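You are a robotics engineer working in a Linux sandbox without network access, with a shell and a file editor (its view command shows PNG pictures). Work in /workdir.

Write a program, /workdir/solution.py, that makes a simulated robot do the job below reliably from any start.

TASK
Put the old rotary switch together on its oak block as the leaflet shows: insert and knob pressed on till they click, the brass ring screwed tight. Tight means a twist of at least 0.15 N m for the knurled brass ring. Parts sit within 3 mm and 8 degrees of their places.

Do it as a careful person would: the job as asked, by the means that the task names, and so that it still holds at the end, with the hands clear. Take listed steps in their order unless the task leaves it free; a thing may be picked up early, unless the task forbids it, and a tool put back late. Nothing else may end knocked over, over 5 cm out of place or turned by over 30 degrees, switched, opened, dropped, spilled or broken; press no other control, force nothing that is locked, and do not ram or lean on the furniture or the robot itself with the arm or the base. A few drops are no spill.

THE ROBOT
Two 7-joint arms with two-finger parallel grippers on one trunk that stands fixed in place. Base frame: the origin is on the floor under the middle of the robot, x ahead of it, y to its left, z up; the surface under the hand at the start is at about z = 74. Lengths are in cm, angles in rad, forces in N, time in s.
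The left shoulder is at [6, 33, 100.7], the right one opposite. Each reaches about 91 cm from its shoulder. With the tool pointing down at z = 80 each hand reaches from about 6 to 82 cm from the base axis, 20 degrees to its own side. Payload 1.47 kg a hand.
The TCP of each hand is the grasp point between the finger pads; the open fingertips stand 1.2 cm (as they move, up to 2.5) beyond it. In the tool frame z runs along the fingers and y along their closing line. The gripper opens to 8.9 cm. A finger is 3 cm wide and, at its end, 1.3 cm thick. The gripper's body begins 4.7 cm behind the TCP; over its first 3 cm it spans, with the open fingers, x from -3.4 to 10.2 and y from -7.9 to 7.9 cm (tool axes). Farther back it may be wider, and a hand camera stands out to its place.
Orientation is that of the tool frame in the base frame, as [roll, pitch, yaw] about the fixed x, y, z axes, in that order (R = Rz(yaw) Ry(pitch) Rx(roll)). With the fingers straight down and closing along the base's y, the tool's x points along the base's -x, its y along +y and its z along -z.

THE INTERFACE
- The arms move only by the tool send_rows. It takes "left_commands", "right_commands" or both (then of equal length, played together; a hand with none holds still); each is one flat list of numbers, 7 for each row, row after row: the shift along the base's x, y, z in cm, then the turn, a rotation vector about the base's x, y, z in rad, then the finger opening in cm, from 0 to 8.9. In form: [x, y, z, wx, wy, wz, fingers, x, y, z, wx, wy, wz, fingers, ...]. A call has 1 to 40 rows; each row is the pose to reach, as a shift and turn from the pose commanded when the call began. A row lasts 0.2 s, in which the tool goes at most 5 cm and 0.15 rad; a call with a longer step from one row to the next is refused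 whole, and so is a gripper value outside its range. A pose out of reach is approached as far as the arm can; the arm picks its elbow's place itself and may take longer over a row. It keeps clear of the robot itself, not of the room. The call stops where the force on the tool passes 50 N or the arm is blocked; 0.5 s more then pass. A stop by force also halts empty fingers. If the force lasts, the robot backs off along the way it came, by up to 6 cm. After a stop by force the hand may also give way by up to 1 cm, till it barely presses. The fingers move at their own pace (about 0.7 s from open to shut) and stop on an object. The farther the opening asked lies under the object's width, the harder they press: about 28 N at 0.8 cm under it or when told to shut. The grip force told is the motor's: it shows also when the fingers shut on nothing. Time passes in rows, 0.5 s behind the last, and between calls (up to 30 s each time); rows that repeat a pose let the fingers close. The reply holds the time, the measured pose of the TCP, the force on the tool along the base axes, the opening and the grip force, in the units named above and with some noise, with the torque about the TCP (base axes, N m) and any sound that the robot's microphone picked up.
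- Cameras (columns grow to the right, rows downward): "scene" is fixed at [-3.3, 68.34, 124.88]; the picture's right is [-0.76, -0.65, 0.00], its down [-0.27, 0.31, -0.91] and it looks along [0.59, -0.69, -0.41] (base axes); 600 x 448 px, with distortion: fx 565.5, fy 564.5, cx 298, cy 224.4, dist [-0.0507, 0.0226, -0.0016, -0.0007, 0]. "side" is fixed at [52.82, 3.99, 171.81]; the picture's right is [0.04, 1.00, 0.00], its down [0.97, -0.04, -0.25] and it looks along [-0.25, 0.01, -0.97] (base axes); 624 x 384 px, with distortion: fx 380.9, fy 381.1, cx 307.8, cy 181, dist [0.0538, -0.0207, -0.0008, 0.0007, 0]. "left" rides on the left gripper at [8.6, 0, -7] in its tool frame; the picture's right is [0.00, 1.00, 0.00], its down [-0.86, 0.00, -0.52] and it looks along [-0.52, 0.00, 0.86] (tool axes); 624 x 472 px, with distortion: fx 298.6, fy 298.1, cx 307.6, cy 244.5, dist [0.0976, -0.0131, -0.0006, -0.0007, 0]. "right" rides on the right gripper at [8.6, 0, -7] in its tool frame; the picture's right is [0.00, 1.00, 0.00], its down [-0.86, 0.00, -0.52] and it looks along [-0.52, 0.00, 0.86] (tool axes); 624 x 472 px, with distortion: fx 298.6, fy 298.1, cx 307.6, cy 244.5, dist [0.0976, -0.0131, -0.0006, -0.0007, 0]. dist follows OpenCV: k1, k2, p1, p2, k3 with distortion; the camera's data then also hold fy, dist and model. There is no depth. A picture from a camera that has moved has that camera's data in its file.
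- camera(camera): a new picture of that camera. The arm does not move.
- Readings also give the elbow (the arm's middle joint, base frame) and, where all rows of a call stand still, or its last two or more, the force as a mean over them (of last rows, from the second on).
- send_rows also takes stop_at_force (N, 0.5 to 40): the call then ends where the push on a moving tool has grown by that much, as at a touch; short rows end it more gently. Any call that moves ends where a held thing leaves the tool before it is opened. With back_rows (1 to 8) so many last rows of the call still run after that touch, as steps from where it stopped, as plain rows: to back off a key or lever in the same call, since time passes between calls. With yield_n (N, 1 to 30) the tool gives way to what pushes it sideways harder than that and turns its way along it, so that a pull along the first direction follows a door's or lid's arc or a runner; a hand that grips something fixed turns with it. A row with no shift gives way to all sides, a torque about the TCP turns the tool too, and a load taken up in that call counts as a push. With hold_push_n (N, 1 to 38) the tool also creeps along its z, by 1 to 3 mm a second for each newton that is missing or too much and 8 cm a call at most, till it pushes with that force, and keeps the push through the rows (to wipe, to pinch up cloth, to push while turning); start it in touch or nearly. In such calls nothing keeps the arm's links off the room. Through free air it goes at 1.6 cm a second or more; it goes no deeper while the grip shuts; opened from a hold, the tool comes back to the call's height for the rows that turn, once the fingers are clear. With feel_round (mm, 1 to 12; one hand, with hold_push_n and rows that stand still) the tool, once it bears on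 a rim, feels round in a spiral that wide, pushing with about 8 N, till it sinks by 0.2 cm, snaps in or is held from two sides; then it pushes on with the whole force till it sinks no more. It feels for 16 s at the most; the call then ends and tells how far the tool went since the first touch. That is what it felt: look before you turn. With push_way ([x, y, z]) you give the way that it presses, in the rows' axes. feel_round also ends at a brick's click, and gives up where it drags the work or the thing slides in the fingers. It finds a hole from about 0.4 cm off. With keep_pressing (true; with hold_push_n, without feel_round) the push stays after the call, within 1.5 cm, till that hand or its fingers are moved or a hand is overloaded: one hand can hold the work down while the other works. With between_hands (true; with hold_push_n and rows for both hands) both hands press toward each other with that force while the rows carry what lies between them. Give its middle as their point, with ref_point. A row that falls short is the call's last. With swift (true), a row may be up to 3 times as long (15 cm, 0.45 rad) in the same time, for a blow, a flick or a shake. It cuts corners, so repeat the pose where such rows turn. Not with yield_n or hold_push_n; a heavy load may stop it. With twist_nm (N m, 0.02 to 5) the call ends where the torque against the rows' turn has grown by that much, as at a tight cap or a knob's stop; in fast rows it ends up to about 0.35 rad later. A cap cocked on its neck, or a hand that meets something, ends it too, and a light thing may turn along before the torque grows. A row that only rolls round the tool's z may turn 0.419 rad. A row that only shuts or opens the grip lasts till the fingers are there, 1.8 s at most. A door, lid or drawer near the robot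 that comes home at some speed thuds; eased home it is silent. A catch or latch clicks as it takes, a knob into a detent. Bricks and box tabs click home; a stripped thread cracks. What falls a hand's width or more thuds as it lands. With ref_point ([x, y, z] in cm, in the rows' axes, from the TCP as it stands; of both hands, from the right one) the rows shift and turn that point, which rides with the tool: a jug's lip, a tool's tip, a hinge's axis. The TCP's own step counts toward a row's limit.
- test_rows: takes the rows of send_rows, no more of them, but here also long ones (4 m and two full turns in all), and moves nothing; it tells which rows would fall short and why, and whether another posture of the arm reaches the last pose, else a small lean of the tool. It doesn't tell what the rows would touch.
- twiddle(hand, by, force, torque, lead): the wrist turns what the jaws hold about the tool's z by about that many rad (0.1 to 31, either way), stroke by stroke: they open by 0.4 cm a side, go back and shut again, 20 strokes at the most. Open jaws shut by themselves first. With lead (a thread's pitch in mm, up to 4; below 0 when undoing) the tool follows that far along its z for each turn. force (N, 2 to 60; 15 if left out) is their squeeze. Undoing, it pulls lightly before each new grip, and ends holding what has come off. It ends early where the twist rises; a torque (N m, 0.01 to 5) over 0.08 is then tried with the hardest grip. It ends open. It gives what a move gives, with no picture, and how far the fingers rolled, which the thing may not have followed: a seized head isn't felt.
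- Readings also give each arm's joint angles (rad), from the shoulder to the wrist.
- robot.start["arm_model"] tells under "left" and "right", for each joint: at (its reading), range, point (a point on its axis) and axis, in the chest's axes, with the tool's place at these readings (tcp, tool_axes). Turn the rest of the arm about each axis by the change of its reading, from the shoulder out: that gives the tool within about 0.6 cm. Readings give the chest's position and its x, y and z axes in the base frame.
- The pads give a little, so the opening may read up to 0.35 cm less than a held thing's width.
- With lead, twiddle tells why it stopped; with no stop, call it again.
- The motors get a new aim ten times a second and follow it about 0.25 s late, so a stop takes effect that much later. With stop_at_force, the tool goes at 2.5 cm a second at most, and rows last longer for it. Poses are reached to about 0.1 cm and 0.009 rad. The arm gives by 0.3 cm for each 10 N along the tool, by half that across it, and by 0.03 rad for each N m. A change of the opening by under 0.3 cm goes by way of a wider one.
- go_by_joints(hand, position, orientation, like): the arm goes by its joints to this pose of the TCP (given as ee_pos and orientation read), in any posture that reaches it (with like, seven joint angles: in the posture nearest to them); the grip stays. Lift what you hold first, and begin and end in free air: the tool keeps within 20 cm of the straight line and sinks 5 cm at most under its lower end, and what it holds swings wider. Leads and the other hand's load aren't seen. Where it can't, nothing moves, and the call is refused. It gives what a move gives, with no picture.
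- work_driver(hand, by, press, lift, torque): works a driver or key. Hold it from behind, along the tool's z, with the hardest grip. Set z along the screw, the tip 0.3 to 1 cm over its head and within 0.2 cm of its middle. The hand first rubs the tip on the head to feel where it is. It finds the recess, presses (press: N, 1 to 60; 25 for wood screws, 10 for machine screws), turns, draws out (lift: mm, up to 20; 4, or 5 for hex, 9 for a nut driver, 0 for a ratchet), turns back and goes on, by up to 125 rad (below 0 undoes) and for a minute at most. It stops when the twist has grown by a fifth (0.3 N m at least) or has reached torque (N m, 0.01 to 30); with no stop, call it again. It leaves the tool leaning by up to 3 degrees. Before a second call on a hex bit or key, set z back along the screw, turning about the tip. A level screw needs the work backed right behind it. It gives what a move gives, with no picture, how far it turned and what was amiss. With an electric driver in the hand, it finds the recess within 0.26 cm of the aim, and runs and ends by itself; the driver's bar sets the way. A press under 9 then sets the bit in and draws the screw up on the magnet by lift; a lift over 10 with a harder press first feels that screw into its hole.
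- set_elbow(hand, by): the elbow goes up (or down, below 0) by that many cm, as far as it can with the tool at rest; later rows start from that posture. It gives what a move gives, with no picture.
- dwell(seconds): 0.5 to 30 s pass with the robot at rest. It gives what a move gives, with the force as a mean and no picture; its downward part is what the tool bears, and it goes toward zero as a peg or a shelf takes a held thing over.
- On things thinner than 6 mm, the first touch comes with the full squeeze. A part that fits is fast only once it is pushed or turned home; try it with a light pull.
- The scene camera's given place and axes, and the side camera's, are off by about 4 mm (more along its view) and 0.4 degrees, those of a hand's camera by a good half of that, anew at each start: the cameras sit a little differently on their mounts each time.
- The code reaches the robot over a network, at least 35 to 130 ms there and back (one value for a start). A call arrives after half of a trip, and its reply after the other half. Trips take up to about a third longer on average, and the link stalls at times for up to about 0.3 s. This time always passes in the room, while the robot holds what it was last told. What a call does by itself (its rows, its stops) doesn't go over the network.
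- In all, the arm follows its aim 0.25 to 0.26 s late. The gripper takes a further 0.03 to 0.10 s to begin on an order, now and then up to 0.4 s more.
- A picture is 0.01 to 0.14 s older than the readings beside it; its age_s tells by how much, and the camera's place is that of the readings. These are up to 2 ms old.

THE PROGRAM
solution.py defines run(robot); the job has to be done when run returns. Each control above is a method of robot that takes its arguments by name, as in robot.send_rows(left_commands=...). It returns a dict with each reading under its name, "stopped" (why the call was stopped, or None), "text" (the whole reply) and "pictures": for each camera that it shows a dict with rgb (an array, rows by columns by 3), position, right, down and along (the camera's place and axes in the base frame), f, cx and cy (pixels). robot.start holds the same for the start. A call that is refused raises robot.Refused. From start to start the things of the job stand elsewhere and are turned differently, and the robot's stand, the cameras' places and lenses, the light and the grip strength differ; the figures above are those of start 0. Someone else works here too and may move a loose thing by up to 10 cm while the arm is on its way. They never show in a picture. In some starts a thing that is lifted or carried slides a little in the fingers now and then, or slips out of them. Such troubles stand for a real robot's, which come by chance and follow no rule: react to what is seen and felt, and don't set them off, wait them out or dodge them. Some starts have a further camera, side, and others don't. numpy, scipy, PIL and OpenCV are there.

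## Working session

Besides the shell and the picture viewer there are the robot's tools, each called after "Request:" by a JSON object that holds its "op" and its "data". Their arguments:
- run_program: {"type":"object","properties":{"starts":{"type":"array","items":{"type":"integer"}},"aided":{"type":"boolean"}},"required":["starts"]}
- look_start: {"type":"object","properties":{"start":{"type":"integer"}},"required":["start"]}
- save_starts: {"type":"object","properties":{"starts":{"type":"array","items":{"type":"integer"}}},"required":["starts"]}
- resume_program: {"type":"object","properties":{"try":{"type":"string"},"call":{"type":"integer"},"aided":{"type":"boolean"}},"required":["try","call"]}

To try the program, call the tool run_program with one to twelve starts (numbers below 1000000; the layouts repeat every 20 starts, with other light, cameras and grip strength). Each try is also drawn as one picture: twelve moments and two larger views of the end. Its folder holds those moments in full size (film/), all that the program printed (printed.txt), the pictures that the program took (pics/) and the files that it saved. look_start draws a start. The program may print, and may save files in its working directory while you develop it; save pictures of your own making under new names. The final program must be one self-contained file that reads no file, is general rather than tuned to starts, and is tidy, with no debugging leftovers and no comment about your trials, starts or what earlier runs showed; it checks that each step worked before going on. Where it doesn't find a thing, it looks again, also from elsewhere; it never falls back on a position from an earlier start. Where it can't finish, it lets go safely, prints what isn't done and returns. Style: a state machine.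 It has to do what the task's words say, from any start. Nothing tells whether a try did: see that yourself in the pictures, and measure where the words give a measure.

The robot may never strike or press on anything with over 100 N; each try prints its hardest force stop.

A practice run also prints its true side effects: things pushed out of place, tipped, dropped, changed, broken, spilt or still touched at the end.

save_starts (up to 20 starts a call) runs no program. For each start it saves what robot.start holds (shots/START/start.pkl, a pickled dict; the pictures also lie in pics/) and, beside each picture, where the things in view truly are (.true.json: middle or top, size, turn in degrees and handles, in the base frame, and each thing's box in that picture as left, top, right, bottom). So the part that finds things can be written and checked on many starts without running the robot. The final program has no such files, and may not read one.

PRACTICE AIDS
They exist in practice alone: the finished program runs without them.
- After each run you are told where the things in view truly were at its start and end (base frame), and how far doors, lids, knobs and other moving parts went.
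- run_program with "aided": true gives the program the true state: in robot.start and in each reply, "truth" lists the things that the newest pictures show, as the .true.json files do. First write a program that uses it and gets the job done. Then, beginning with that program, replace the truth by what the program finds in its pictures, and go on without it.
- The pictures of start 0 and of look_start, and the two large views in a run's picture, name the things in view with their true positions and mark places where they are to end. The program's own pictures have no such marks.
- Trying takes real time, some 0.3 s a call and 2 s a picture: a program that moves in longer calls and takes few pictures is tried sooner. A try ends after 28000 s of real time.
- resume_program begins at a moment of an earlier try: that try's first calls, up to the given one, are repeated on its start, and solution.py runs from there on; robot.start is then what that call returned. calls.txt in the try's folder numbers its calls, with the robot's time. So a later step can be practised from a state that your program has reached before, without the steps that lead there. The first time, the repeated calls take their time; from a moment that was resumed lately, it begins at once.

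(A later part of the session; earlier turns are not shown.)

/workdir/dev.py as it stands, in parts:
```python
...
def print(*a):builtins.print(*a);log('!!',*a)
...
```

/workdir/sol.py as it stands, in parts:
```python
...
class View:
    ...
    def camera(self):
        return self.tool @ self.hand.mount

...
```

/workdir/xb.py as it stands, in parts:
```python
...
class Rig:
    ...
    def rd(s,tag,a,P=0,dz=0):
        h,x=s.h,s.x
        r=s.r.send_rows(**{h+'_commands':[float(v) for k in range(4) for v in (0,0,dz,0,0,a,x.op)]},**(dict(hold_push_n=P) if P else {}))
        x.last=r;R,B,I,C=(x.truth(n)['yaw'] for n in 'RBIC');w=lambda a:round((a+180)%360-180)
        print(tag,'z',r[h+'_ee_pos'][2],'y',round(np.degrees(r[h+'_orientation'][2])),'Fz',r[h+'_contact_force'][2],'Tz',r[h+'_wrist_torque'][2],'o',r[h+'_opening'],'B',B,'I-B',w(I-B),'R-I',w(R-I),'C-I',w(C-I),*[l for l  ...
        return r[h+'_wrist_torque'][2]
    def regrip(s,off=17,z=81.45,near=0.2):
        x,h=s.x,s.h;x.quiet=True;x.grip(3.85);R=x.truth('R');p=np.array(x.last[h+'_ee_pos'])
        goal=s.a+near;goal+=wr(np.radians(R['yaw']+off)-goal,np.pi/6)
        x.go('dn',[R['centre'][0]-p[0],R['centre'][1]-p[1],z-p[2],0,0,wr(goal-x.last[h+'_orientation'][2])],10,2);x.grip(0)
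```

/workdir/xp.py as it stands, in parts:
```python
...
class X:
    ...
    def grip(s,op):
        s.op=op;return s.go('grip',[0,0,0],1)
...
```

View /workdir/tmp/m517.png

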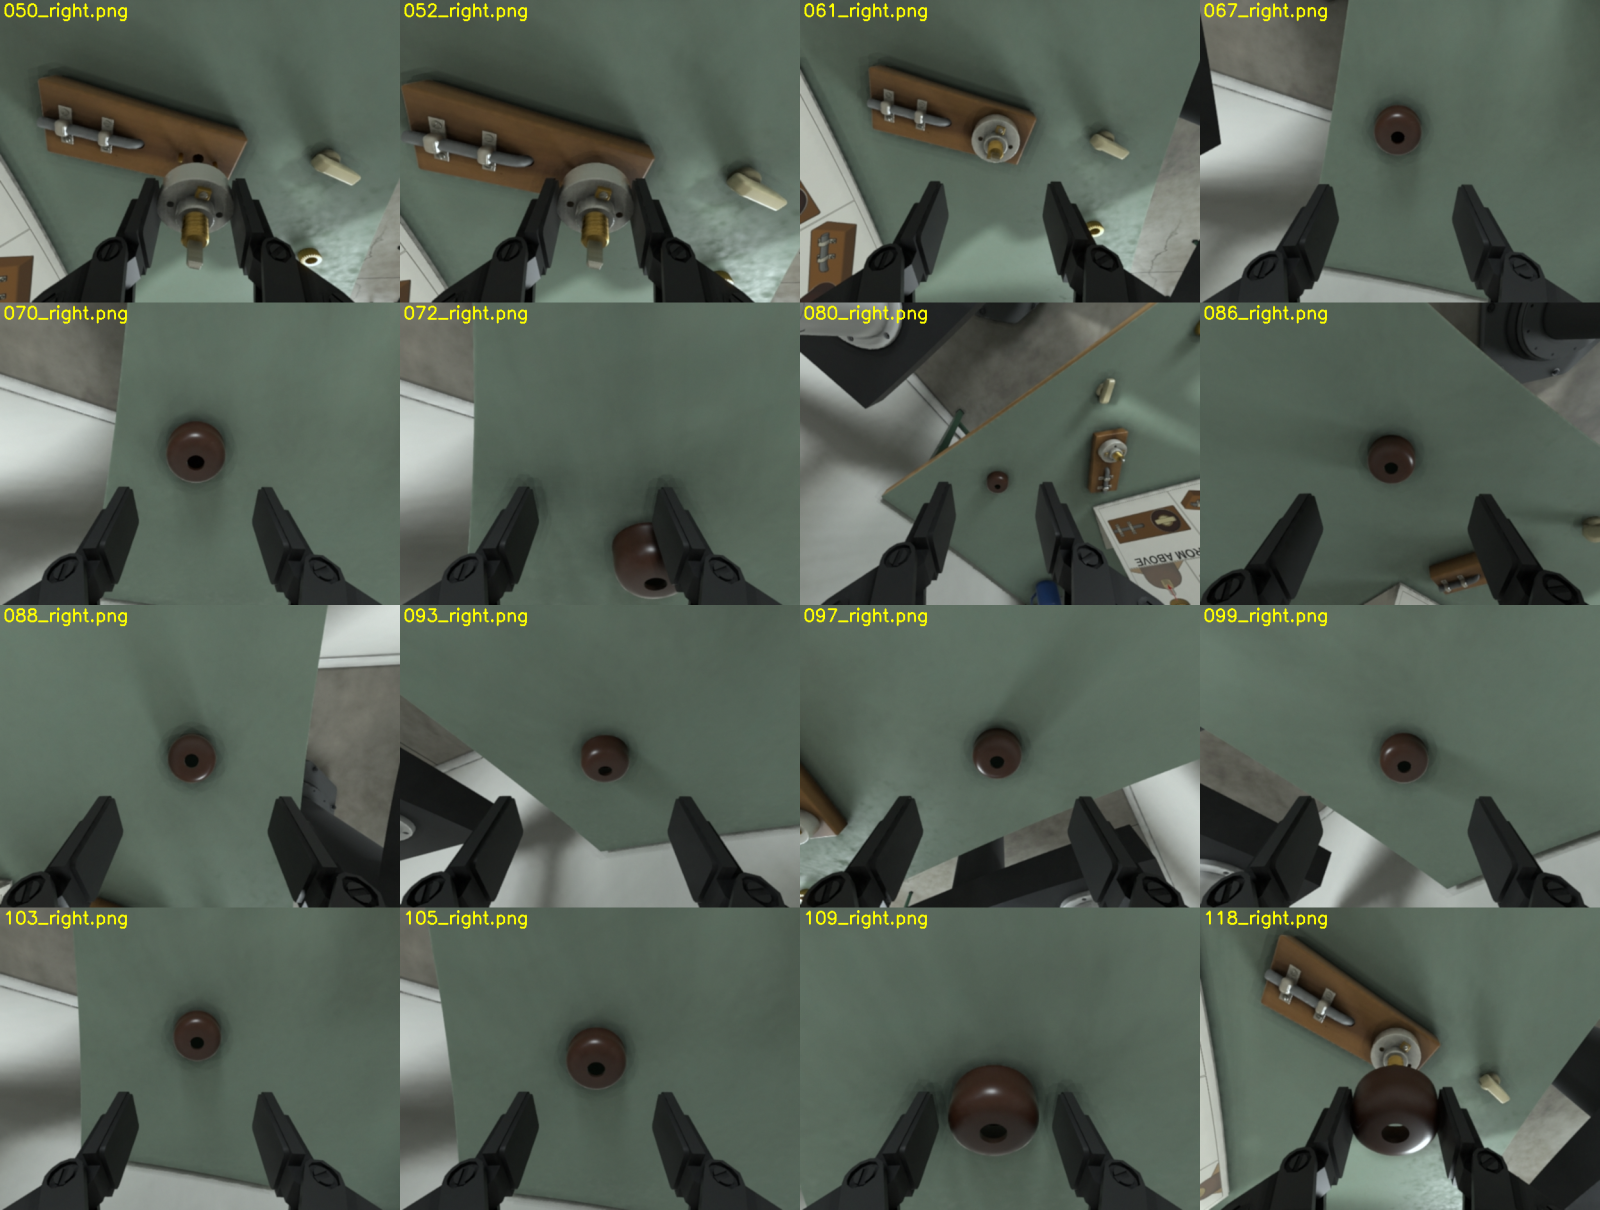

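View /workdir/tmp/m519.png

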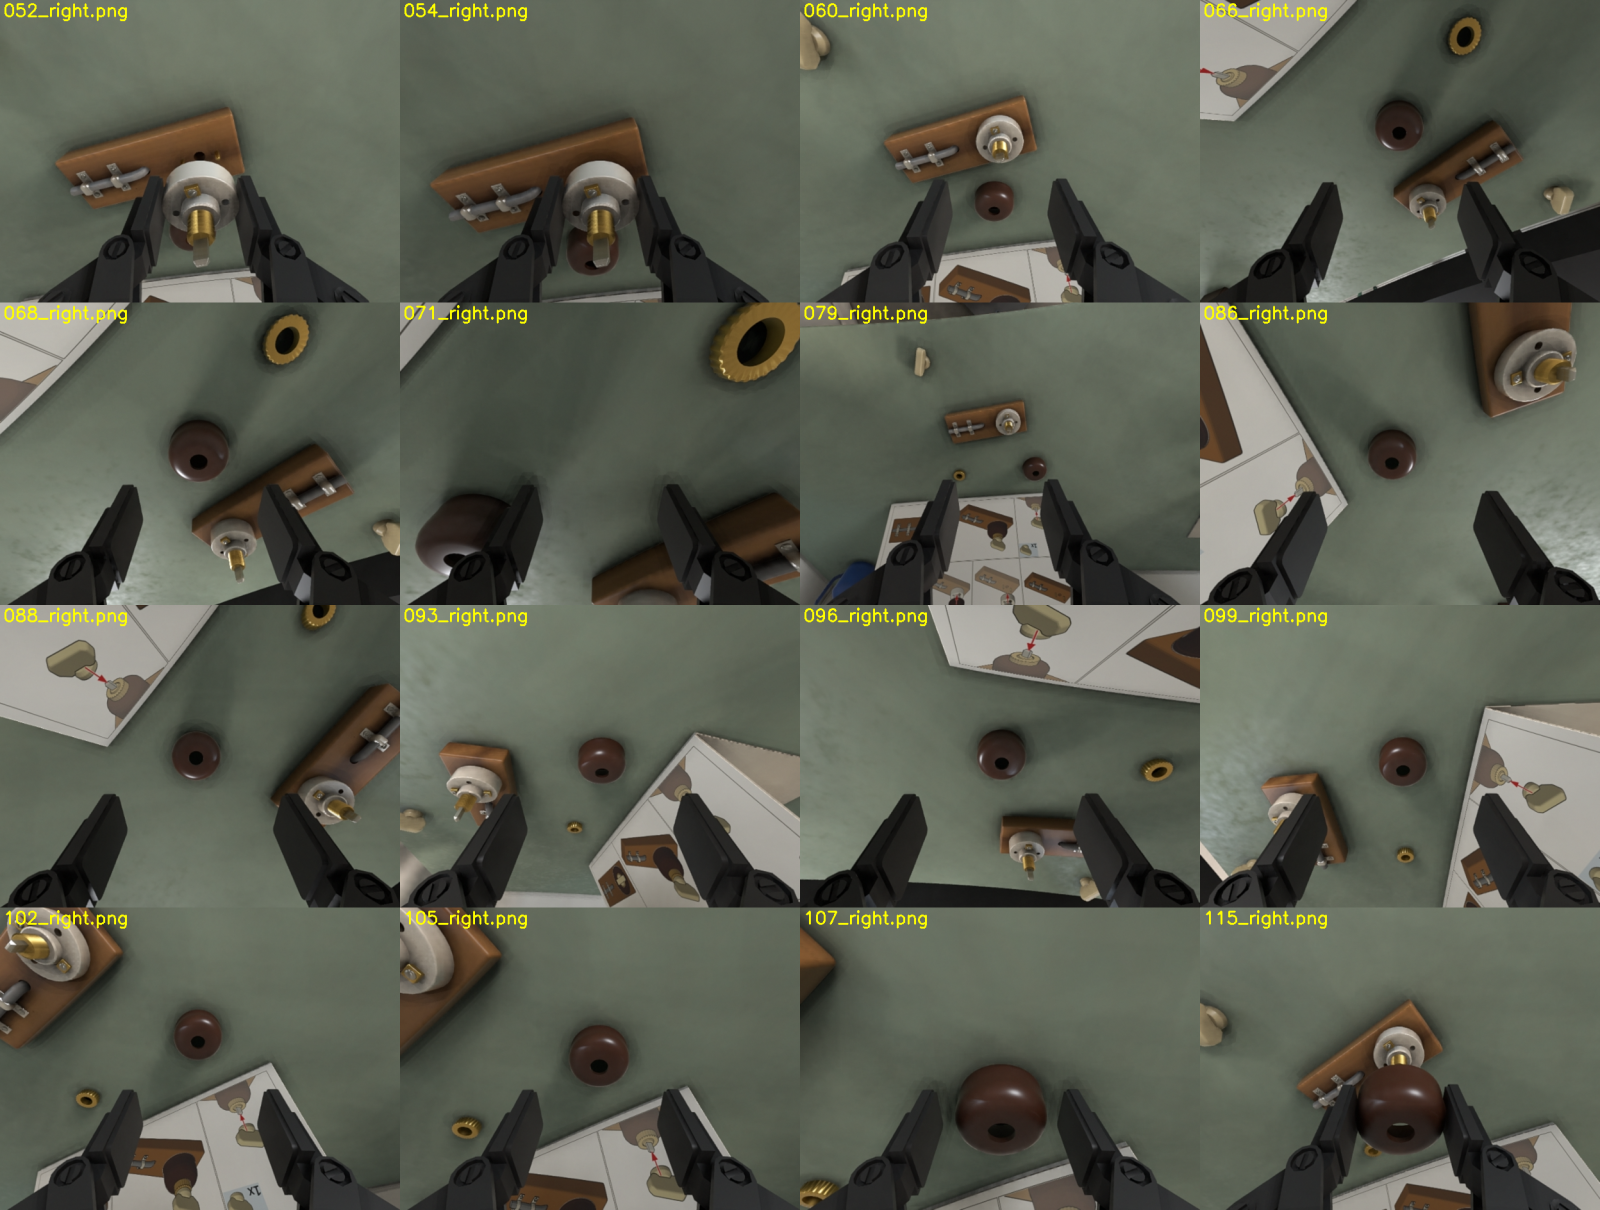

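```bash
cd /workdir && cp -r src src_063 && cp sol.py sol_063.py && cmp sol.py solution.py; find runs -type d -name pics -not -path '*060_start510*' -prune -exec rm -rf {} +
```

```text
(no output)
```

Request:
{"op": "run_program", "data": {"starts": [524,525,526,527,528,529,530,531,532,533,534,535], "aided": false}}

```text
start 524: the program ran to its end; ended at 381 s after 231 calls; force stops 0; side effects: none; picture: runs/064_start524/film.png
truly, at the start (base frame, cm): oak switch block middle [53.2, -14.9, 75.5], turned -80.0 degrees; round switch cover middle [42.0, -36.2, 75.3], turned -94.0 degrees; porcelain switch insert middle [36.2, -7.8, 76.4], turned -18.0 degrees; knurled brass ring middle [36.3, 6.7, 74.4], turned 171.0 degrees; cream wing knob middle [41.4, -16.6, 75.2], turned 142.0 degrees; switch leaflet middle [72.8, -8.0, 87.3], turned -100.0 degrees
truly, at the end (base frame, cm): oak switch block middle [53.0, -14.5, 75.5], turned -85.0 degrees; round switch cover middle [52.6, -10.2, 77.4], turned 0.0 degrees; porcelain switch insert middle [52.7, -10.2, 78.5], turned -85.0 degrees; knurled brass ring middle [52.7, -10.2, 79.2], turned 112.0 degrees; cream wing knob middle [52.7, -10.2, 81.0], turned -85.0 degrees; two-hole fuse cover middle [40.0, 41.0, 75.8], turned -8.0 degrees; porcelain fuse cap middle [54.0, 44.0, 75.6], turned 90.0 degrees; slate fuse board middle [44.0, 62.0, 77.1], turned -92.0 degrees
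The switch is put together.

start 525: the program ran to its end; ended at 378 s after 239 calls; force stops 0; side effects: none; picture: runs/064_start525/film.png
truly, at the start (base frame, cm): oak switch block middle [31.6, -6.4, 75.5], turned -83.0 degrees; round switch cover middle [33.4, -22.8, 75.3], turned -30.0 degrees; porcelain switch insert middle [40.5, -0.9, 76.4], turned 131.0 degrees; knurled brass ring middle [49.8, -24.7, 74.4], turned -104.0 degrees; cream wing knob middle [39.9, -10.0, 75.2], turned -92.0 degrees; switch leaflet middle [64.1, 1.0, 87.3], turned -93.0 degrees
truly, at the end (base frame, cm): oak switch block middle [31.2, -6.5, 75.5], turned -90.0 degrees; round switch cover middle [31.2, -2.2, 77.4], turned 61.0 degrees; porcelain switch insert middle [31.2, -2.2, 78.5], turned 90.0 degrees; knurled brass ring middle [31.2, -2.2, 79.2], turned -127.0 degrees; cream wing knob middle [31.2, -2.2, 81.0], turned -92.0 degrees; two-hole fuse cover middle [35.0, 46.0, 75.8], turned -8.0 degrees; slate fuse board middle [39.0, 67.0, 77.1], turned -92.0 degrees
The switch is put together.

start 526: the program ran to its end; ended at 505 s after 307 calls; force stops 0; side effects: none; picture: runs/064_start526/film.png
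truly, at the start (base frame, cm): oak switch block middle [40.6, -6.4, 75.5], turned 101.0 degrees; round switch cover middle [44.7, -26.3, 75.3], turned -176.0 degrees; porcelain switch insert middle [52.1, 5.0, 76.4], turned 90.0 degrees; knurled brass ring middle [51.7, -17.2, 74.4], turned 51.0 degrees; cream wing knob middle [53.0, -24.1, 75.2], turned -178.0 degrees; switch leaflet middle [69.2, -21.2, 87.3], turned -83.0 degrees
truly, at the end (base frame, cm): oak switch block middle [41.0, -7.1, 75.5], turned 94.0 degrees; round switch cover middle [41.3, -11.4, 77.4], turned -8.0 degrees; porcelain switch insert middle [41.3, -11.4, 78.5], turned 94.0 degrees; knurled brass ring middle [41.3, -11.4, 79.2], turned 126.0 degrees; cream wing knob middle [41.3, -11.4, 81.0], turned -85.0 degrees; two-hole fuse cover middle [40.0, 41.0, 75.8], turned -8.0 degrees; porcelain fuse cap middle [54.0, 44.0, 75.6], turned 90.0 degrees; slate fuse board middle [44.0, 62.0, 77.1], turned -92.0 degrees
knob: the fingers did not close on the knob
The switch is put together.

start 527: the program ran to its end; ended at 438 s after 265 calls; force stops 0; side effects: none; picture: runs/064_start527/film.png
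truly, at the start (base frame, cm): oak switch block middle [47.7, -9.1, 75.5], turned 65.0 degrees; round switch cover middle [46.6, -24.7, 75.3], turned -19.0 degrees; porcelain switch insert middle [41.4, 6.0, 76.4], turned -90.0 degrees; knurled brass ring middle [52.1, 4.0, 74.4], turned 2.0 degrees; cream wing knob middle [31.3, -1.5, 75.2], turned -6.0 degrees; switch leaflet middle [73.2, 5.9, 87.3], turned -94.0 degrees; two-hole fuse cover middle [40.0, 46.0, 75.8], turned -8.0 degrees; porcelain fuse cap middle [54.0, 49.0, 75.6], turned 90.0 degrees
truly, at the end (base frame, cm): oak switch block middle [48.8, -9.3, 75.5], turned 58.0 degrees; round switch cover middle [46.6, -12.9, 77.4], turned -97.0 degrees; porcelain switch insert middle [46.5, -12.9, 78.5], turned -122.0 degrees; knurled brass ring middle [46.5, -12.9, 79.2], turned -44.0 degrees; cream wing knob middle [46.5, -12.9, 81.0], turned 58.0 degrees; two-hole fuse cover middle [40.0, 46.0, 75.8], turned -8.0 degrees; slate fuse board middle [44.0, 67.0, 77.1], turned -92.0 degrees
The switch is put together.

start 528: the program ran to its end; ended at 652 s after 408 calls; force stops 0; side effects: none; picture: runs/064_start528/film.png
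truly, at the start (base frame, cm): oak switch block middle [38.9, -19.6, 75.5], turned 52.0 degrees; round switch cover middle [46.6, 1.1, 75.3], turned 136.0 degrees; porcelain switch insert middle [38.3, 13.8, 76.4], turned -161.0 degrees; knurled brass ring middle [57.4, 21.6, 74.4], turned -32.0 degrees; cream wing knob middle [38.7, 0.2, 75.2], turned -114.0 degrees; switch leaflet middle [72.6, 8.3, 87.3], turned -87.0 degrees
truly, at the end (base frame, cm): oak switch block middle [38.7, -19.2, 75.5], turned 53.0 degrees; round switch cover middle [36.1, -22.6, 77.4], turned 163.0 degrees; porcelain switch insert middle [36.1, -22.6, 78.5], turned 52.0 degrees; knurled brass ring middle [36.1, -22.6, 79.2], turned 40.0 degrees; cream wing knob middle [36.1, -22.6, 81.0], turned -127.0 degrees; two-hole fuse cover middle [40.0, 61.0, 75.8], turned -8.0 degrees
ring: stopped in row 5 (left hand): the held thing left the tool; the commanded pose is now the measured one
ring: stopped in row 5 (right hand): the held thing left the tool; the commanded pose is now the measured one
The switch is put together.

start 529: the program ran to its end; ended at 409 s after 257 calls; force stops 0; side effects: none; picture: runs/064_start529/film.png
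truly, at the start (base frame, cm): oak switch block middle [53.3, 4.1, 75.5], turned -139.0 degrees; round switch cover middle [39.1, -5.8, 75.3], turned -75.0 degrees; porcelain switch insert middle [37.2, 3.8, 76.4], turned 124.0 degrees; knurled brass ring middle [31.4, -11.6, 74.4], turned -177.0 degrees; cream wing knob middle [30.7, -0.3, 75.2], turned 97.0 degrees; switch leaflet middle [74.5, -8.2, 87.3], turned -95.0 degrees; two-hole fuse cover middle [40.0, 51.0, 75.8], turned -8.0 degrees
truly, at the end (base frame, cm): oak switch block middle [53.0, 4.2, 75.5], turned -147.0 degrees; round switch cover middle [56.6, 6.6, 77.4], turned -8.0 degrees; porcelain switch insert middle [56.6, 6.5, 78.5], turned 32.0 degrees; knurled brass ring middle [56.6, 6.5, 79.2], turned 157.0 degrees; cream wing knob middle [56.6, 6.5, 81.0], turned -147.0 degrees; two-hole fuse cover middle [40.0, 51.0, 75.8], turned -8.0 degrees
The switch is put together.

start 530: the program ran to its end; ended at 391 s after 244 calls; force stops 0; side effects: none; picture: runs/064_start530/film.png
truly, at the start (base frame, cm): oak switch block middle [35.2, -3.7, 75.5], turned 163.0 degrees; round switch cover middle [28.5, -18.2, 75.3], turned 52.0 degrees; porcelain switch insert middle [52.9, 12.6, 76.4], turned 77.0 degrees; knurled brass ring middle [44.8, -18.7, 74.4], turned 39.0 degrees; cream wing knob middle [52.2, -18.3, 75.2], turned 146.0 degrees; switch leaflet middle [71.0, -4.8, 87.3], turned -86.0 degrees
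truly, at the end (base frame, cm): oak switch block middle [36.2, -3.7, 75.5], turned 151.0 degrees; round switch cover middle [40.0, -5.8, 77.4], turned 102.0 degrees; porcelain switch insert middle [40.0, -5.8, 78.5], turned -29.0 degrees; knurled brass ring middle [40.0, -5.8, 79.2], turned 113.0 degrees; cream wing knob middle [40.0, -5.8, 81.0], turned 151.0 degrees; two-hole fuse cover middle [40.0, 51.0, 75.8], turned -8.0 degrees
The switch is put together.

start 531: the program ran to its end; ended at 448 s after 274 calls; force stops 0; side effects: none; picture: runs/064_start531/film.png
truly, at the start (base frame, cm): oak switch block middle [39.4, -37.7, 75.5], turned -130.0 degrees; round switch cover middle [53.1, -19.1, 75.3], turned -27.0 degrees; porcelain switch insert middle [41.6, -15.6, 76.4], turned -44.0 degrees; knurled brass ring middle [47.9, -7.2, 74.4], turned 8.0 degrees; cream wing knob middle [66.2, -32.2, 75.2], turned 37.0 degrees; switch leaflet middle [73.1, -3.0, 87.3], turned -98.0 degrees
truly, at the end (base frame, cm): oak switch block middle [39.7, -37.5, 75.5], turned -138.0 degrees; round switch cover middle [42.9, -34.6, 77.4], turned 6.0 degrees; porcelain switch insert middle [42.9, -34.6, 78.5], turned -137.0 degrees; knurled brass ring middle [42.9, -34.6, 79.2], turned 50.0 degrees; cream wing knob middle [42.9, -34.6, 81.0], turned 43.0 degrees; two-hole fuse cover middle [40.0, 41.0, 75.8], turned -8.0 degrees; porcelain fuse cap middle [54.0, 44.0, 75.6], turned 90.0 degrees; slate fuse board middle [44.0, 62.0, 77.1], turned -92.0 degrees
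The switch is put together.

start 532: the program ran to its end; ended at 433 s after 263 calls; force stops 0; side effects: none; picture: runs/064_start532/film.png
truly, at the start (base frame, cm): oak switch block middle [41.3, -16.4, 75.5], turned 61.0 degrees; round switch cover middle [48.2, -33.2, 75.3], turned 60.0 degrees; porcelain switch insert middle [55.4, -13.4, 76.4], turned 7.0 degrees; knurled brass ring middle [58.0, -4.3, 74.4], turned -102.0 degrees; cream wing knob middle [52.2, -5.6, 75.2], turned 131.0 degrees; switch leaflet middle [75.0, -6.9, 87.3], turned -92.0 degrees; two-hole fuse cover middle [45.0, 46.0, 75.8], turned -8.0 degrees
truly, at the end (base frame, cm): oak switch block middle [41.3, -16.6, 75.5], turned 57.0 degrees; round switch cover middle [39.0, -20.2, 77.4], turned -10.0 degrees; porcelain switch insert middle [39.0, -20.2, 78.5], turned -123.0 degrees; knurled brass ring middle [39.0, -20.2, 79.2], turned -51.0 degrees; cream wing knob middle [39.0, -20.2, 81.0], turned -123.0 degrees; two-hole fuse cover middle [45.0, 46.0, 75.8], turned -8.0 degrees; porcelain fuse cap middle [59.0, 49.0, 75.6], turned 90.0 degrees
The switch is put together.

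start 533: the program ran to its end; ended at 432 s after 278 calls; force stops 0; side effects: none; picture: runs/064_start533/film.png
truly, at the start (base frame, cm): oak switch block middle [42.9, 10.8, 75.5], turned 121.0 degrees; round switch cover middle [34.2, -13.9, 75.3], turned -86.0 degrees; porcelain switch insert middle [56.1, 10.8, 76.4], turned -43.0 degrees; knurled brass ring middle [30.4, 11.0, 74.4], turned -23.0 degrees; cream wing knob middle [53.0, -13.3, 75.2], turned -33.0 degrees; switch leaflet middle [75.9, 9.2, 87.3], turned -76.0 degrees; porcelain fuse cap middle [54.0, 59.0, 75.6], turned 90.0 degrees; two-hole fuse cover middle [40.0, 56.0, 75.8], turned -8.0 degrees
truly, at the end (base frame, cm): oak switch block middle [43.6, 11.4, 75.5], turned 112.0 degrees; round switch cover middle [45.1, 7.4, 77.4], turned -163.0 degrees; porcelain switch insert middle [45.1, 7.4, 78.5], turned -70.0 degrees; knurled brass ring middle [45.1, 7.4, 79.2], turned 121.0 degrees; cream wing knob middle [45.1, 7.4, 81.0], turned 112.0 degrees; two-hole fuse cover middle [40.0, 56.0, 75.8], turned -8.0 degrees; porcelain fuse cap middle [54.0, 59.0, 75.6], turned 90.0 degrees
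The switch is put together.

start 534: the program ran to its end; ended at 407 s after 250 calls; force stops 0; side effects: none; picture: runs/064_start534/film.png
truly, at the start (base frame, cm): oak switch block middle [34.7, -40.1, 75.5], turned 1.0 degrees; round switch cover middle [27.9, -28.7, 75.3], turned 146.0 degrees; porcelain switch insert middle [32.1, 10.1, 76.4], turned 77.0 degrees; knurled brass ring middle [37.3, -10.4, 74.4], turned 154.0 degrees; cream wing knob middle [40.1, -19.0, 75.2], turned 10.0 degrees; switch leaflet middle [63.5, -16.6, 87.3], turned -75.0 degrees
truly, at the end (base frame, cm): oak switch block middle [34.4, -40.8, 75.5], turned -7.0 degrees; round switch cover middle [30.2, -40.3, 77.4], turned -176.0 degrees; porcelain switch insert middle [30.2, -40.3, 78.5], turned -8.0 degrees; knurled brass ring middle [30.2, -40.3, 79.2], turned -175.0 degrees; cream wing knob middle [30.2, -40.3, 81.0], turned -6.0 degrees; two-hole fuse cover middle [35.0, 41.0, 75.8], turned -8.0 degrees; porcelain fuse cap middle [49.0, 44.0, 75.6], turned 90.0 degrees; slate fuse board middle [39.0, 62.0, 77.1], turned -92.0 degrees
The switch is put together.

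start 535: the program ran to its end; ended at 485 s after 318 calls; force stops 0; side effects: none; picture: runs/064_start535/film.png
truly, at the start (base frame, cm): oak switch block middle [43.5, 20.3, 75.5], turned -145.0 degrees; round switch cover middle [50.5, 0.1, 75.3], turned -108.0 degrees; porcelain switch insert middle [28.7, -0.9, 76.4], turned 119.0 degrees; knurled brass ring middle [26.1, 15.3, 74.4], turned -115.0 degrees; cream wing knob middle [35.4, -12.1, 75.2], turned -101.0 degrees; switch leaflet middle [70.0, 2.9, 87.3], turned -90.0 degrees; two-hole fuse cover middle [35.0, 56.0, 75.8], turned -8.0 degrees
truly, at the end (base frame, cm): oak switch block middle [43.2, 20.0, 75.5], turned -152.0 degrees; round switch cover middle [47.0, 22.0, 77.4], turned 175.0 degrees; porcelain switch insert middle [47.0, 22.0, 78.5], turned 29.0 degrees; knurled brass ring middle [47.0, 22.0, 79.2], turned -34.0 degrees; cream wing knob middle [47.0, 22.0, 81.0], turned -152.0 degrees; two-hole fuse cover middle [35.0, 56.0, 75.8], turned -8.0 degrees
ring: the fingers did not close on the ring
knob: stopped (left hand): the held thing left the tool; the commanded pose is now the measured one
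The switch is put together.
```

```bash
cd /workdir && cat xp.py xb.py; for s in 524 527 530 533 535; do echo $s; tail -62 runs/064_start$s/calls.txt | awk '{printf "%s:%s ", $1,substr($4,1,4)}'; echo; done
```

```text
import numpy as np
NAMES={'oak switch block':'B','porcelain switch insert':'I','round switch cover':'C','knurled brass ring':'R','cream wing knob':'K'}
class X:
    def __init__(s,robot,hand,op):
        s.r,s.h,s.op=robot,hand,op;s.show('start',robot.start)
    def show(s,tag,r):
        h=s.h;s.last=r
        T=' '.join(f"{NAMES[t['name']]}{t['foot_top_z'][0]}/{t['yaw']:.0f}"+(f"/t{t['tilt']}" if t['tilt'] else '') for t in r.get('truth') or [] if t['name'] in NAMES)
        heard=[l for l in r['text'].split('\n') if l.startswith('heard')]
        if not getattr(s,"quiet",0):print(tag,r[h+"_ee_pos"][2],'F',r[h+'_contact_force'],'Tz',r[h+'_wrist_torque'][2],T,*heard,(r.get('stopped') or '')[:50])
        return r
    def go(s,tag,d,n=1,rest=1,**k):
        d=np.r_[d,np.zeros(6)][:6]
        rows=[[*(d*min(1,(i+1)/n)),s.op] for i in range(n+rest)]
        return s.show(tag,s.r.send_rows(**{s.h+'_commands':[float(v) for r in rows for v in r]},**k))
    def grip(s,op):
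        s.op=op;return s.go('grip',[0,0,0],1)
    def truth(s,n):
        for t in s.last.get('truth') or []:
            if NAMES.get(t['name'])==n:return t
    def centre(s):
        for _ in range(3):
            d=np.array(s.truth('I')['centre'][:2])-s.truth('K')['centre'][:2]
            print('off',d.round(2),s.truth('I')['centre'],s.truth('K')['centre'])
            if np.abs(d).max()<0.05:break
            s.go('ctr',[*d,0],1,2)
    def down(s,lim,step=0.1):
        for i in range(25):
            r=s.go('dn',[0,0,-step])
            if r[s.h+'_contact_force'][2]>lim:break

from scipy.spatial.transform import Rotation as Rot
U=np.array([0,0,1.]);DOWN=np.diag([-1.,1,-1])
def wr(a,p=2*np.pi):return (a+p/2)%p-p/2
def eul(yaw,lean):return Rot.from_matrix(Rot.from_rotvec(U*yaw).as_matrix()@Rot.from_rotvec([0,lean,0]).as_matrix()@DOWN).as_euler('xyz').tolist()
class Rig:
    def __init__(s,robot):
        s.r=robot;s.h=h=min(('left','right'),key=lambda h:robot.start[h+'_ee_pos'][2]);s.o='left' if h=='right' else 'right'
        X.quiet=True;s.x=x=X(robot,h,3.85);x.grip(3.85)
        b=x.truth('B');s.a=a=np.radians(b['yaw']);u=np.array([np.cos(a),np.sin(a),0]);s.c=o=np.r_[b['centre'][:2],74]-4.3*u
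        d=wr(a+0.2-x.last[h+'_orientation'][2]);x.go('roll',[0,0,0,0,0,d],int(abs(d)/0.3)+1)
        lean=0.87;z=-np.cos(lean)*U-np.sin(lean)*u;p=o+10.4*u+0.9*U-1.8*z
        y=s.y=X(robot,s.o,8.5);y.grip(8.5);sd=1 if s.o=='left' else -1
        for q,l in((p-16*z+4*U,0.3),(p-10*z,lean)):
            y.show('gj',robot.go_by_joints(hand=s.o,position=q.tolist(),orientation=eul(a,l),like=[-sd*np.arctan2(q[1]-33*sd,q[0]-6),0.4,0,1.8,0,0.95,0]))
        y.go('in',10*z,20,2,stop_at_force=4);y.grip(0)
    def rd(s,tag,a,P=0,dz=0):
        h,x=s.h,s.x
        r=s.r.send_rows(**{h+'_commands':[float(v) for k in range(4) for v in (0,0,dz,0,0,a,x.op)]},**(dict(hold_push_n=P) if P else {}))
        x.last=r;R,B,I,C=(x.truth(n)['yaw'] for n in 'RBIC');w=lambda a:round((a+180)%360-180)
        print(tag,'z',r[h+'_ee_pos'][2],'y',round(np.degrees(r[h+'_orientation'][2])),'Fz',r[h+'_contact_force'][2],'Tz',r[h+'_wrist_torque'][2],'o',r[h+'_opening'],'B',B,'I-B',w(I-B),'R-I',w(R-I),'C-I',w(C-I),*[l for l in r['text'].split('\n') if l.startswith('heard')])
        return r[h+'_wrist_torque'][2]
    def regrip(s,off=17,z=81.45,near=0.2):
        x,h=s.x,s.h;x.quiet=True;x.grip(3.85);R=x.truth('R');p=np.array(x.last[h+'_ee_pos'])
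        goal=s.a+near;goal+=wr(np.radians(R['yaw']+off)-goal,np.pi/6)
        x.go('dn',[R['centre'][0]-p[0],R['centre'][1]-p[1],z-p[2],0,0,wr(goal-x.last[h+'_orientation'][2])],10,2);x.grip(0)
524
170:send 171:send 172:send 173:send 174:send 175:send 176:send 177:send 178:came 179:go_b 180:came 181:send 182:came 183:send 184:send 185:send 186:send 187:send 188:send 189:send 190:send 191:send 192:send 193:came 194:send 195:go_b 196:go_b 197:came 198:send 199:came 200:send 201:came 202:send 203:send 204:send 205:go_b 206:go_b 207:go_b 208:send 209:came 210:send 211:came 212:send 213:send 214:send 215:send 216:came 217:send 218:go_b 219:go_b 220:came 221:go_b 222:go_b 223:send 224:send 225:send 226:send 227:send 228:go_b 229:go_b 230:go_b 231:go_b 
527
204:go_b 205:came 206:send 207:came 208:send 209:send 210:send 211:send 212:send 213:send 214:send 215:send 216:send 217:send 218:send 219:came 220:send 221:go_b 222:go_b 223:came 224:send 225:go_b 226:came 227:send 228:came 229:send 230:came 231:send 232:send 233:send 234:go_b 235:go_b 236:go_b 237:send 238:came 239:send 240:came 241:send 242:send 243:send 244:send 245:send 246:send 247:send 248:came 249:send 250:go_b 251:go_b 252:go_b 253:came 254:go_b 255:go_b 256:go_b 257:send 258:send 259:send 260:send 261:send 262:go_b 263:go_b 264:go_b 265:go_b 
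530
183:send 184:send 185:send 186:send 187:send 188:send 189:send 190:send 191:send 192:send 193:came 194:go_b 195:came 196:send 197:came 198:send 199:send 200:send 201:send 202:send 203:send 204:send 205:send 206:send 207:send 208:came 209:send 210:go_b 211:go_b 212:came 213:send 214:came 215:send 216:came 217:send 218:send 219:send 220:go_b 221:go_b 222:send 223:came 224:send 225:came 226:send 227:send 228:send 229:send 230:send 231:came 232:send 233:go_b 234:came 235:go_b 236:send 237:send 238:send 239:send 240:send 241:go_b 242:go_b 243:go_b 244:go_b 
533
217:send 218:send 219:came 220:go_b 221:came 222:send 223:came 224:send 225:send 226:send 227:send 228:send 229:send 230:send 231:send 232:send 233:came 234:send 235:go_b 236:go_b 237:go_b 238:came 239:send 240:came 241:send 242:came 243:send 244:send 245:send 246:go_b 247:go_b 248:go_b 249:send 250:came 251:send 252:came 253:send 254:send 255:send 256:send 257:came 258:go_b 259:go_b 260:go_b 261:go_b 262:go_b 263:send 264:go_b 265:go_b 266:go_b 267:go_b 268:came 269:go_b 270:send 271:send 272:send 273:send 274:send 275:go_b 276:go_b 277:go_b 278:go_b 
535
257:go_b 258:go_b 259:go_b 260:go_b 261:go_b 262:came 263:go_b 264:go_b 265:go_b 266:send 267:go_b 268:go_b 269:go_b 270:go_b 271:go_b 272:came 273:go_b 274:came 275:go_b 276:go_b 277:send 278:came 279:send 280:go_b 281:came 282:go_b 283:came 284:send 285:go_b 286:go_b 287:came 288:send 289:came 290:send 291:came 292:send 293:send 294:send 295:go_b 296:go_b 297:go_b 298:send 299:came 300:send 301:came 302:send 303:send 304:send 305:send 306:came 307:send 308:go_b 309:came 310:go_b 311:send 312:send 313:send 314:send 315:send 316:go_b 317:go_b 318:go_b 
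```

View /workdir/runs/064_start535/film.png

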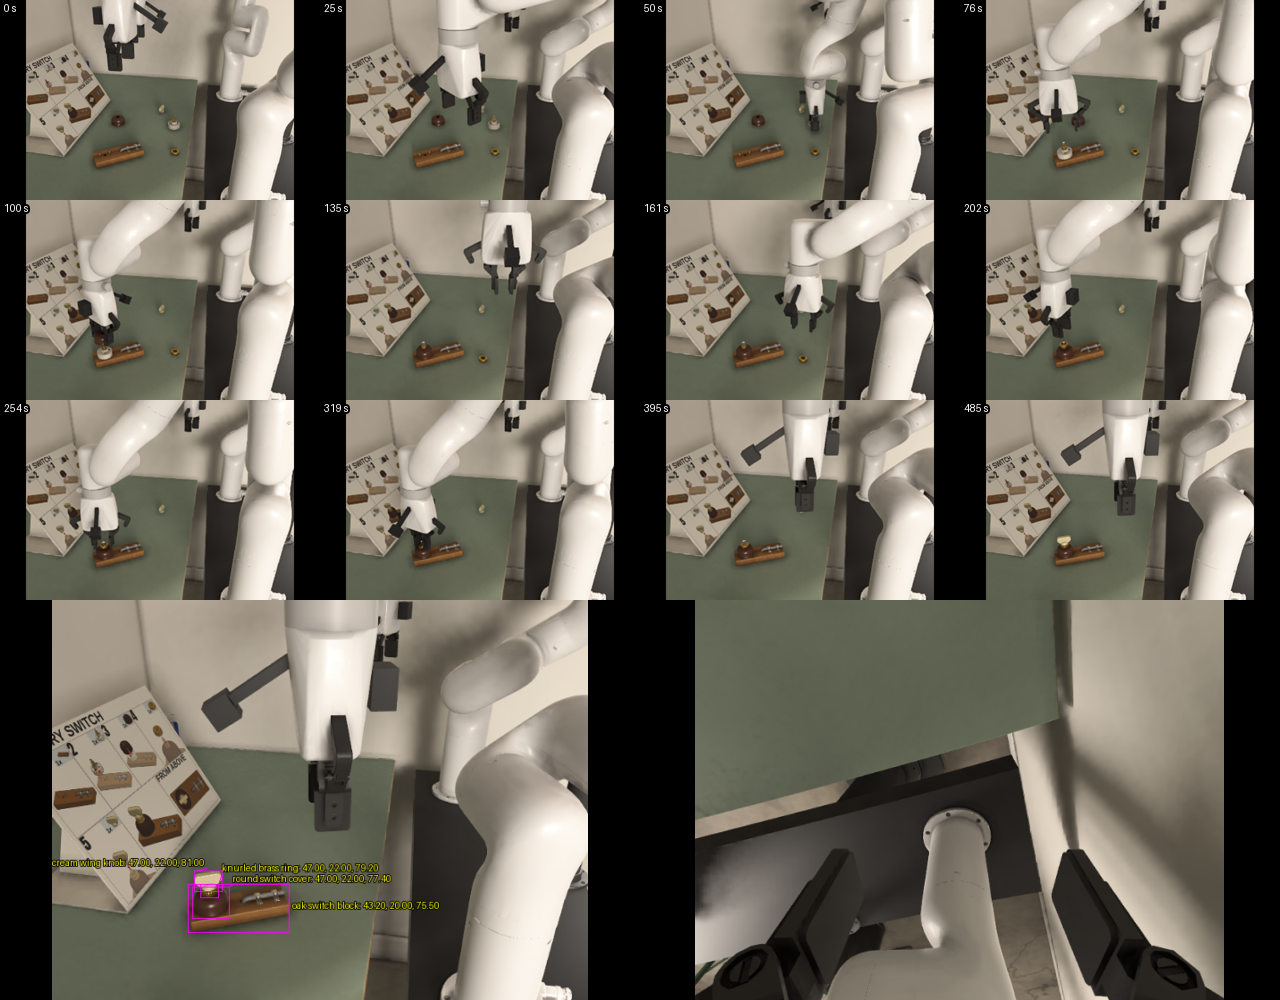

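```bash
cd /workdir && python - <<'EOF'
import re,glob
for t in ('064_start527','064_start532','064_start526','063_start518','063_start512','063_start520','063_start516'):
    c=[l.split()[3][0] for l in open(f'runs/{t}/calls.txt')]
    s=''.join(c)
    m=list(re.finditer(r's{18,}c',s))[-1]
    m2=re.match(r'g+cs+cs{5,}c',s[m.end():])
    print(t,m.end(),m2 and m.end()+m2.end()-1,s[m.end():m.end()+60])
EOF
cat xp.py xb.py > solution.py; cat >> solution.py <<'EOF'
def run(robot):
    g=Rig(robot);g.regrip(z=81.6)
    g.rd('0',0)
    for i in range(9):g.rd('t',-0.03)
    g.x.grip(3.85)
EOF
```

```text
064_start527 203 218 gcscssssssssssscsggcsgcscscsssgggscscssssssscsgggcgggsssssgg
064_start532 192 204 gcscsssssssscgcscsssssssssssssscsggcscscsssgggscscsssscsgggc
064_start526 187 202 gcscssssssssssscsggcssssgggcsgggcgcggscsgscggcsggcssssgggsss
063_start518 191 205 gcscsssssssssscsgggcscscsssggggscscsssssssscsgcgsssssgggggg
063_start512 221 235 gcscsssssssssscsggcscscsssgggscscsssscsgggcgggsssssggg
063_start520 233 251 gcscsssssssssssssscgcscsssssssssscsgggcscscsssggggscscsssssc
063_start516 183 196 gcscssssssssscsggcscscsssgggscscsssscsgggcgggsssssgggg
```

Request:
{"op": "resume_program", "data": {"try": "064_start527", "call": 218, "aided": true}}

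```text
start 527: the program ran to its end; ended at 389 s after 21 calls; force stops 0; side effects: switch block is still touched; picture: runs/065_start527/film.png
truly, at the start (base frame, cm): oak switch block middle [47.7, -9.1, 75.5], turned 65.0 degrees; round switch cover middle [46.6, -24.7, 75.3], turned -19.0 degrees; porcelain switch insert middle [41.4, 6.0, 76.4], turned -90.0 degrees; knurled brass ring middle [52.1, 4.0, 74.4], turned 2.0 degrees; cream wing knob middle [31.3, -1.5, 75.2], turned -6.0 degrees; switch leaflet middle [73.2, 5.9, 87.3], turned -94.0 degrees; two-hole fuse cover middle [40.0, 46.0, 75.8], turned -8.0 degrees; porcelain fuse cap middle [54.0, 49.0, 75.6], turned 90.0 degrees
truly, at the end (base frame, cm): oak switch block middle [49.4, -9.8, 75.5], turned 48.0 degrees; round switch cover middle [46.5, -13.0, 77.4], turned -103.0 degrees; porcelain switch insert middle [46.5, -13.0, 78.5], turned -132.0 degrees; knurled brass ring middle [46.5, -13.0, 79.2], turned -73.0 degrees; cream wing knob middle [31.3, -1.5, 75.2], turned -6.0 degrees; switch leaflet middle [73.8, 6.0, 87.3], turned -95.0 degrees
0 z 81.58 y 64 Fz 0.8 Tz -0.01 o 2.54 B 48.0 I-B -179 R-I 58 C-I 29
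t z 81.58 y 63 Fz -0.3 Tz 0.16 o 2.54 B 48.0 I-B -180 R-I 59 C-I 30
t z 81.58 y 61 Fz -0.4 Tz 0.22 o 2.54 B 48.0 I-B -180 R-I 59 C-I 29
t z 81.58 y 59 Fz -0.6 Tz 0.27 o 2.54 B 48.0 I-B -180 R-I 59 C-I 29
t z 81.58 y 58 Fz 0.8 Tz 0.32 o 2.56 B 48.0 I-B -180 R-I 59 C-I 29
t z 81.57 y 56 Fz 0.9 Tz 0.27 o 2.56 B 48.0 I-B -180 R-I 59 C-I 29
t z 81.57 y 54 Fz 3.0 Tz 0.28 o 2.56 B 48.0 I-B -180 R-I 59 C-I 30
t z 81.57 y 53 Fz 1.6 Tz 0.22 o 2.59 B 48.0 I-B -180 R-I 59 C-I 30
t z 81.56 y 51 Fz 0.0 Tz 0.21 o 2.59 B 48.0 I-B -180 R-I 59 C-I 30
t z 81.54 y 49 Fz 0.2 Tz 0.17 o 2.59 B 48.0 I-B -180 R-I 59 C-I 29
```

Request:
{"op": "resume_program", "data": {"try": "063_start518", "call": 205, "aided": true}}

```text
start 518: the program crashed; ended at 344 s after 4 calls; force stops 0; side effects: none; picture: runs/066_start518/film.png
truly, at the start (base frame, cm): oak switch block middle [43.5, -15.7, 75.5], turned 73.0 degrees; round switch cover middle [31.7, -15.2, 75.3], turned 77.0 degrees; porcelain switch insert middle [37.5, 23.5, 76.4], turned 135.0 degrees; knurled brass ring middle [35.0, 7.9, 74.4], turned 155.0 degrees; cream wing knob middle [47.5, 8.3, 75.2], turned 3.0 degrees; switch leaflet middle [69.5, -2.7, 87.3], turned -94.0 degrees
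truly, at the end (base frame, cm): oak switch block middle [43.9, -16.5, 75.5], turned 61.0 degrees; round switch cover middle [41.9, -20.3, 77.4], turned -27.0 degrees; porcelain switch insert middle [41.9, -20.2, 78.5], turned 61.0 degrees; knurled brass ring middle [41.9, -20.2, 79.2], turned -147.0 degrees; cream wing knob middle [47.5, 8.3, 75.2], turned 3.0 degrees; switch leaflet middle [69.5, -2.7, 87.3], turned -94.0 degrees
Traceback (most recent call last):
  File "solution.py", line 58, in run
    g=Rig(robot);g.regrip(z=81.6)
  File "solution.py", line 45, in __init__
    y.show('gj',robot.go_by_joints(hand=s.o,position=q.tolist(),orientation=eul(a,l),like=[-sd*np.arctan2(q[1]-33*sd,q[0]-6),0.4,0,1.8,0,0.95,0]))
                ~~~~~~~~~~~~~~~~~~^^^^^^^^^^^^^^^^^^^^^^^^^^^^^^^^^^^^^^^^^^^^^^^^^^^^^^^^^^^^^^^^^^^^^^^^^^^^^^^^^^^^^^^^^^^^^^^^^^^^^^^^^^^^^^^
Refused: it found no way there; nothing moved
```

Request:
{"op": "resume_program", "data": {"try": "064_start526", "call": 202, "aided": true}}

```text
start 526: the program ran to its end; ended at 364 s after 21 calls; force stops 0; side effects: switch block is still touched; picture: runs/067_start526/film.png
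truly, at the start (base frame, cm): oak switch block middle [40.6, -6.4, 75.5], turned 101.0 degrees; round switch cover middle [44.7, -26.3, 75.3], turned -176.0 degrees; porcelain switch insert middle [52.1, 5.0, 76.4], turned 90.0 degrees; knurled brass ring middle [51.7, -17.2, 74.4], turned 51.0 degrees; cream wing knob middle [53.0, -24.1, 75.2], turned -178.0 degrees; switch leaflet middle [69.2, -21.2, 87.3], turned -83.0 degrees
truly, at the end (base frame, cm): oak switch block middle [41.3, -7.1, 75.6], turned 92.0 degrees; round switch cover middle [41.5, -11.4, 77.4], turned -12.0 degrees; porcelain switch insert middle [41.5, -11.4, 78.5], turned 93.0 degrees; knurled brass ring middle [41.5, -11.4, 79.2], turned 126.0 degrees; cream wing knob middle [53.0, -24.1, 75.2], turned -178.0 degrees; switch leaflet middle [69.2, -21.2, 87.3], turned -83.0 degrees; two-hole fuse cover middle [40.0, 41.0, 75.8], turned -8.0 degrees
0 z 81.73 y 113 Fz 1.2 Tz -0.05 o 2.54 B 92.0 I-B 1 R-I 33 C-I -105
t z 81.73 y 111 Fz 0.6 Tz 0.14 o 2.54 B 92.0 I-B 1 R-I 33 C-I -105
t z 81.73 y 110 Fz -0.4 Tz 0.17 o 2.54 B 92.0 I-B 1 R-I 33 C-I -105
t z 81.73 y 108 Fz 0.7 Tz 0.19 o 2.54 B 92.0 I-B 1 R-I 33 C-I -105
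t z 81.73 y 107 Fz 2.7 Tz 0.25 o 2.56 B 92.0 I-B 1 R-I 33 C-I -105
t z 81.72 y 105 Fz 1.4 Tz 0.23 o 2.56 B 92.0 I-B 1 R-I 33 C-I -105
t z 81.69 y 103 Fz 2.6 Tz 0.22 o 2.56 B 92.0 I-B 1 R-I 33 C-I -105
t z 81.69 y 101 Fz 0.2 Tz 0.19 o 2.57 B 92.0 I-B 1 R-I 33 C-I -105
t z 81.69 y 100 Fz 2.8 Tz 0.2 o 2.57 B 92.0 I-B 1 R-I 33 C-I -105
t z 81.68 y 98 Fz 2.2 Tz 0.14 o 2.57 B 92.0 I-B 1 R-I 33 C-I -105
```

```bash
cd /workdir && cat > solution.py <<'EOF'
def run(robot):
    r = robot.camera(camera="scene")
    T = {t["name"].split()[-1]: t["yaw"] for t in r["truth"]}
    print(T, "R-I", (T.get("ring", 0) - T.get("insert", 0)) % 360)
EOF
sed -n 200,265p runs/064_start527/calls.txt | awk '{printf "%s:%s:%s ", $1,$2,substr($4,1,4)}'
```

```text
200:332.1:send 201:333.4:send 202:334.8:send 203:334.9:came 204:336.3:go_b 205:336.4:came 206:339.6:send 207:339.8:came 208:341.3:send 209:342.8:send 210:344.5:send 211:345.7:send 212:346.9:send 213:348.2:send 214:349.4:send 215:350.6:send 216:352.3:send 217:353.7:send 218:355.1:send 219:355.3:came 220:357.1:send 221:358.5:go_b 222:360.0:go_b 223:360.1:came 224:362.9:send 225:366.1:go_b 226:366.2:came 227:367.9:send 228:368.0:came 229:371.6:send 230:371.8:came 231:373.4:send 232:375.3:send 233:376.9:send 234:379.8:go_b 235:382.4:go_b 236:385.1:go_b 237:386.3:send 238:386.5:came 239:388.4:send 240:388.5:came 241:390.1:send 242:391.4:send 243:393.6:send 244:395.9:send 245:397.9:send 246:399.1:send 247:400.6:send 248:400.7:came 249:402.6:send 250:405.4:go_b 251:408.0:go_b 252:410.5:go_b 253:410.6:came 254:413.8:go_b 255:416.3:go_b 256:418.8:go_b 257:424.7:send 258:426.4:send 259:428.2:send 260:429.6:send 261:430.8:send 262:432.8:go_b 263:434.5:go_b 264:436.0:go_b 265:437.5:go_b 
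```

Request:
{"op": "resume_program", "data": {"try": "064_start527", "call": 218, "aided": true}}

```text
start 527: the program ran to its end; ended at 354 s after 1 calls; force stops 0; side effects: none; picture: runs/068_start527/film.png
truly, at the start (base frame, cm): oak switch block middle [47.7, -9.1, 75.5], turned 65.0 degrees; round switch cover middle [46.6, -24.7, 75.3], turned -19.0 degrees; porcelain switch insert middle [41.4, 6.0, 76.4], turned -90.0 degrees; knurled brass ring middle [52.1, 4.0, 74.4], turned 2.0 degrees; cream wing knob middle [31.3, -1.5, 75.2], turned -6.0 degrees; switch leaflet middle [73.2, 5.9, 87.3], turned -94.0 degrees; two-hole fuse cover middle [40.0, 46.0, 75.8], turned -8.0 degrees; porcelain fuse cap middle [54.0, 49.0, 75.6], turned 90.0 degrees
truly, at the end (base frame, cm): oak switch block middle [49.4, -9.7, 75.5], turned 49.0 degrees; round switch cover middle [46.6, -12.9, 77.4], turned -102.0 degrees; porcelain switch insert middle [46.5, -12.9, 78.5], turned -131.0 degrees; knurled brass ring middle [46.5, -12.9, 79.2], turned -72.0 degrees; cream wing knob middle [31.3, -1.5, 75.2], turned -6.0 degrees; switch leaflet middle [73.2, 5.9, 87.3], turned -94.0 degrees; two-hole fuse cover middle [40.0, 46.0, 75.8], turned -8.0 degrees; porcelain fuse cap middle [54.0, 49.0, 75.6], turned 90.0 degrees; slate fuse board middle [44.0, 67.0, 77.1], turned -92.0 degrees
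{'block': 49.0, 'cover': -8.0, 'insert': -131.0, 'ring': -72.0, 'knob': -6.0, 'leaflet': -94.0, 'cap': 90.0, 'board': -92.0} R-I 59.0
```

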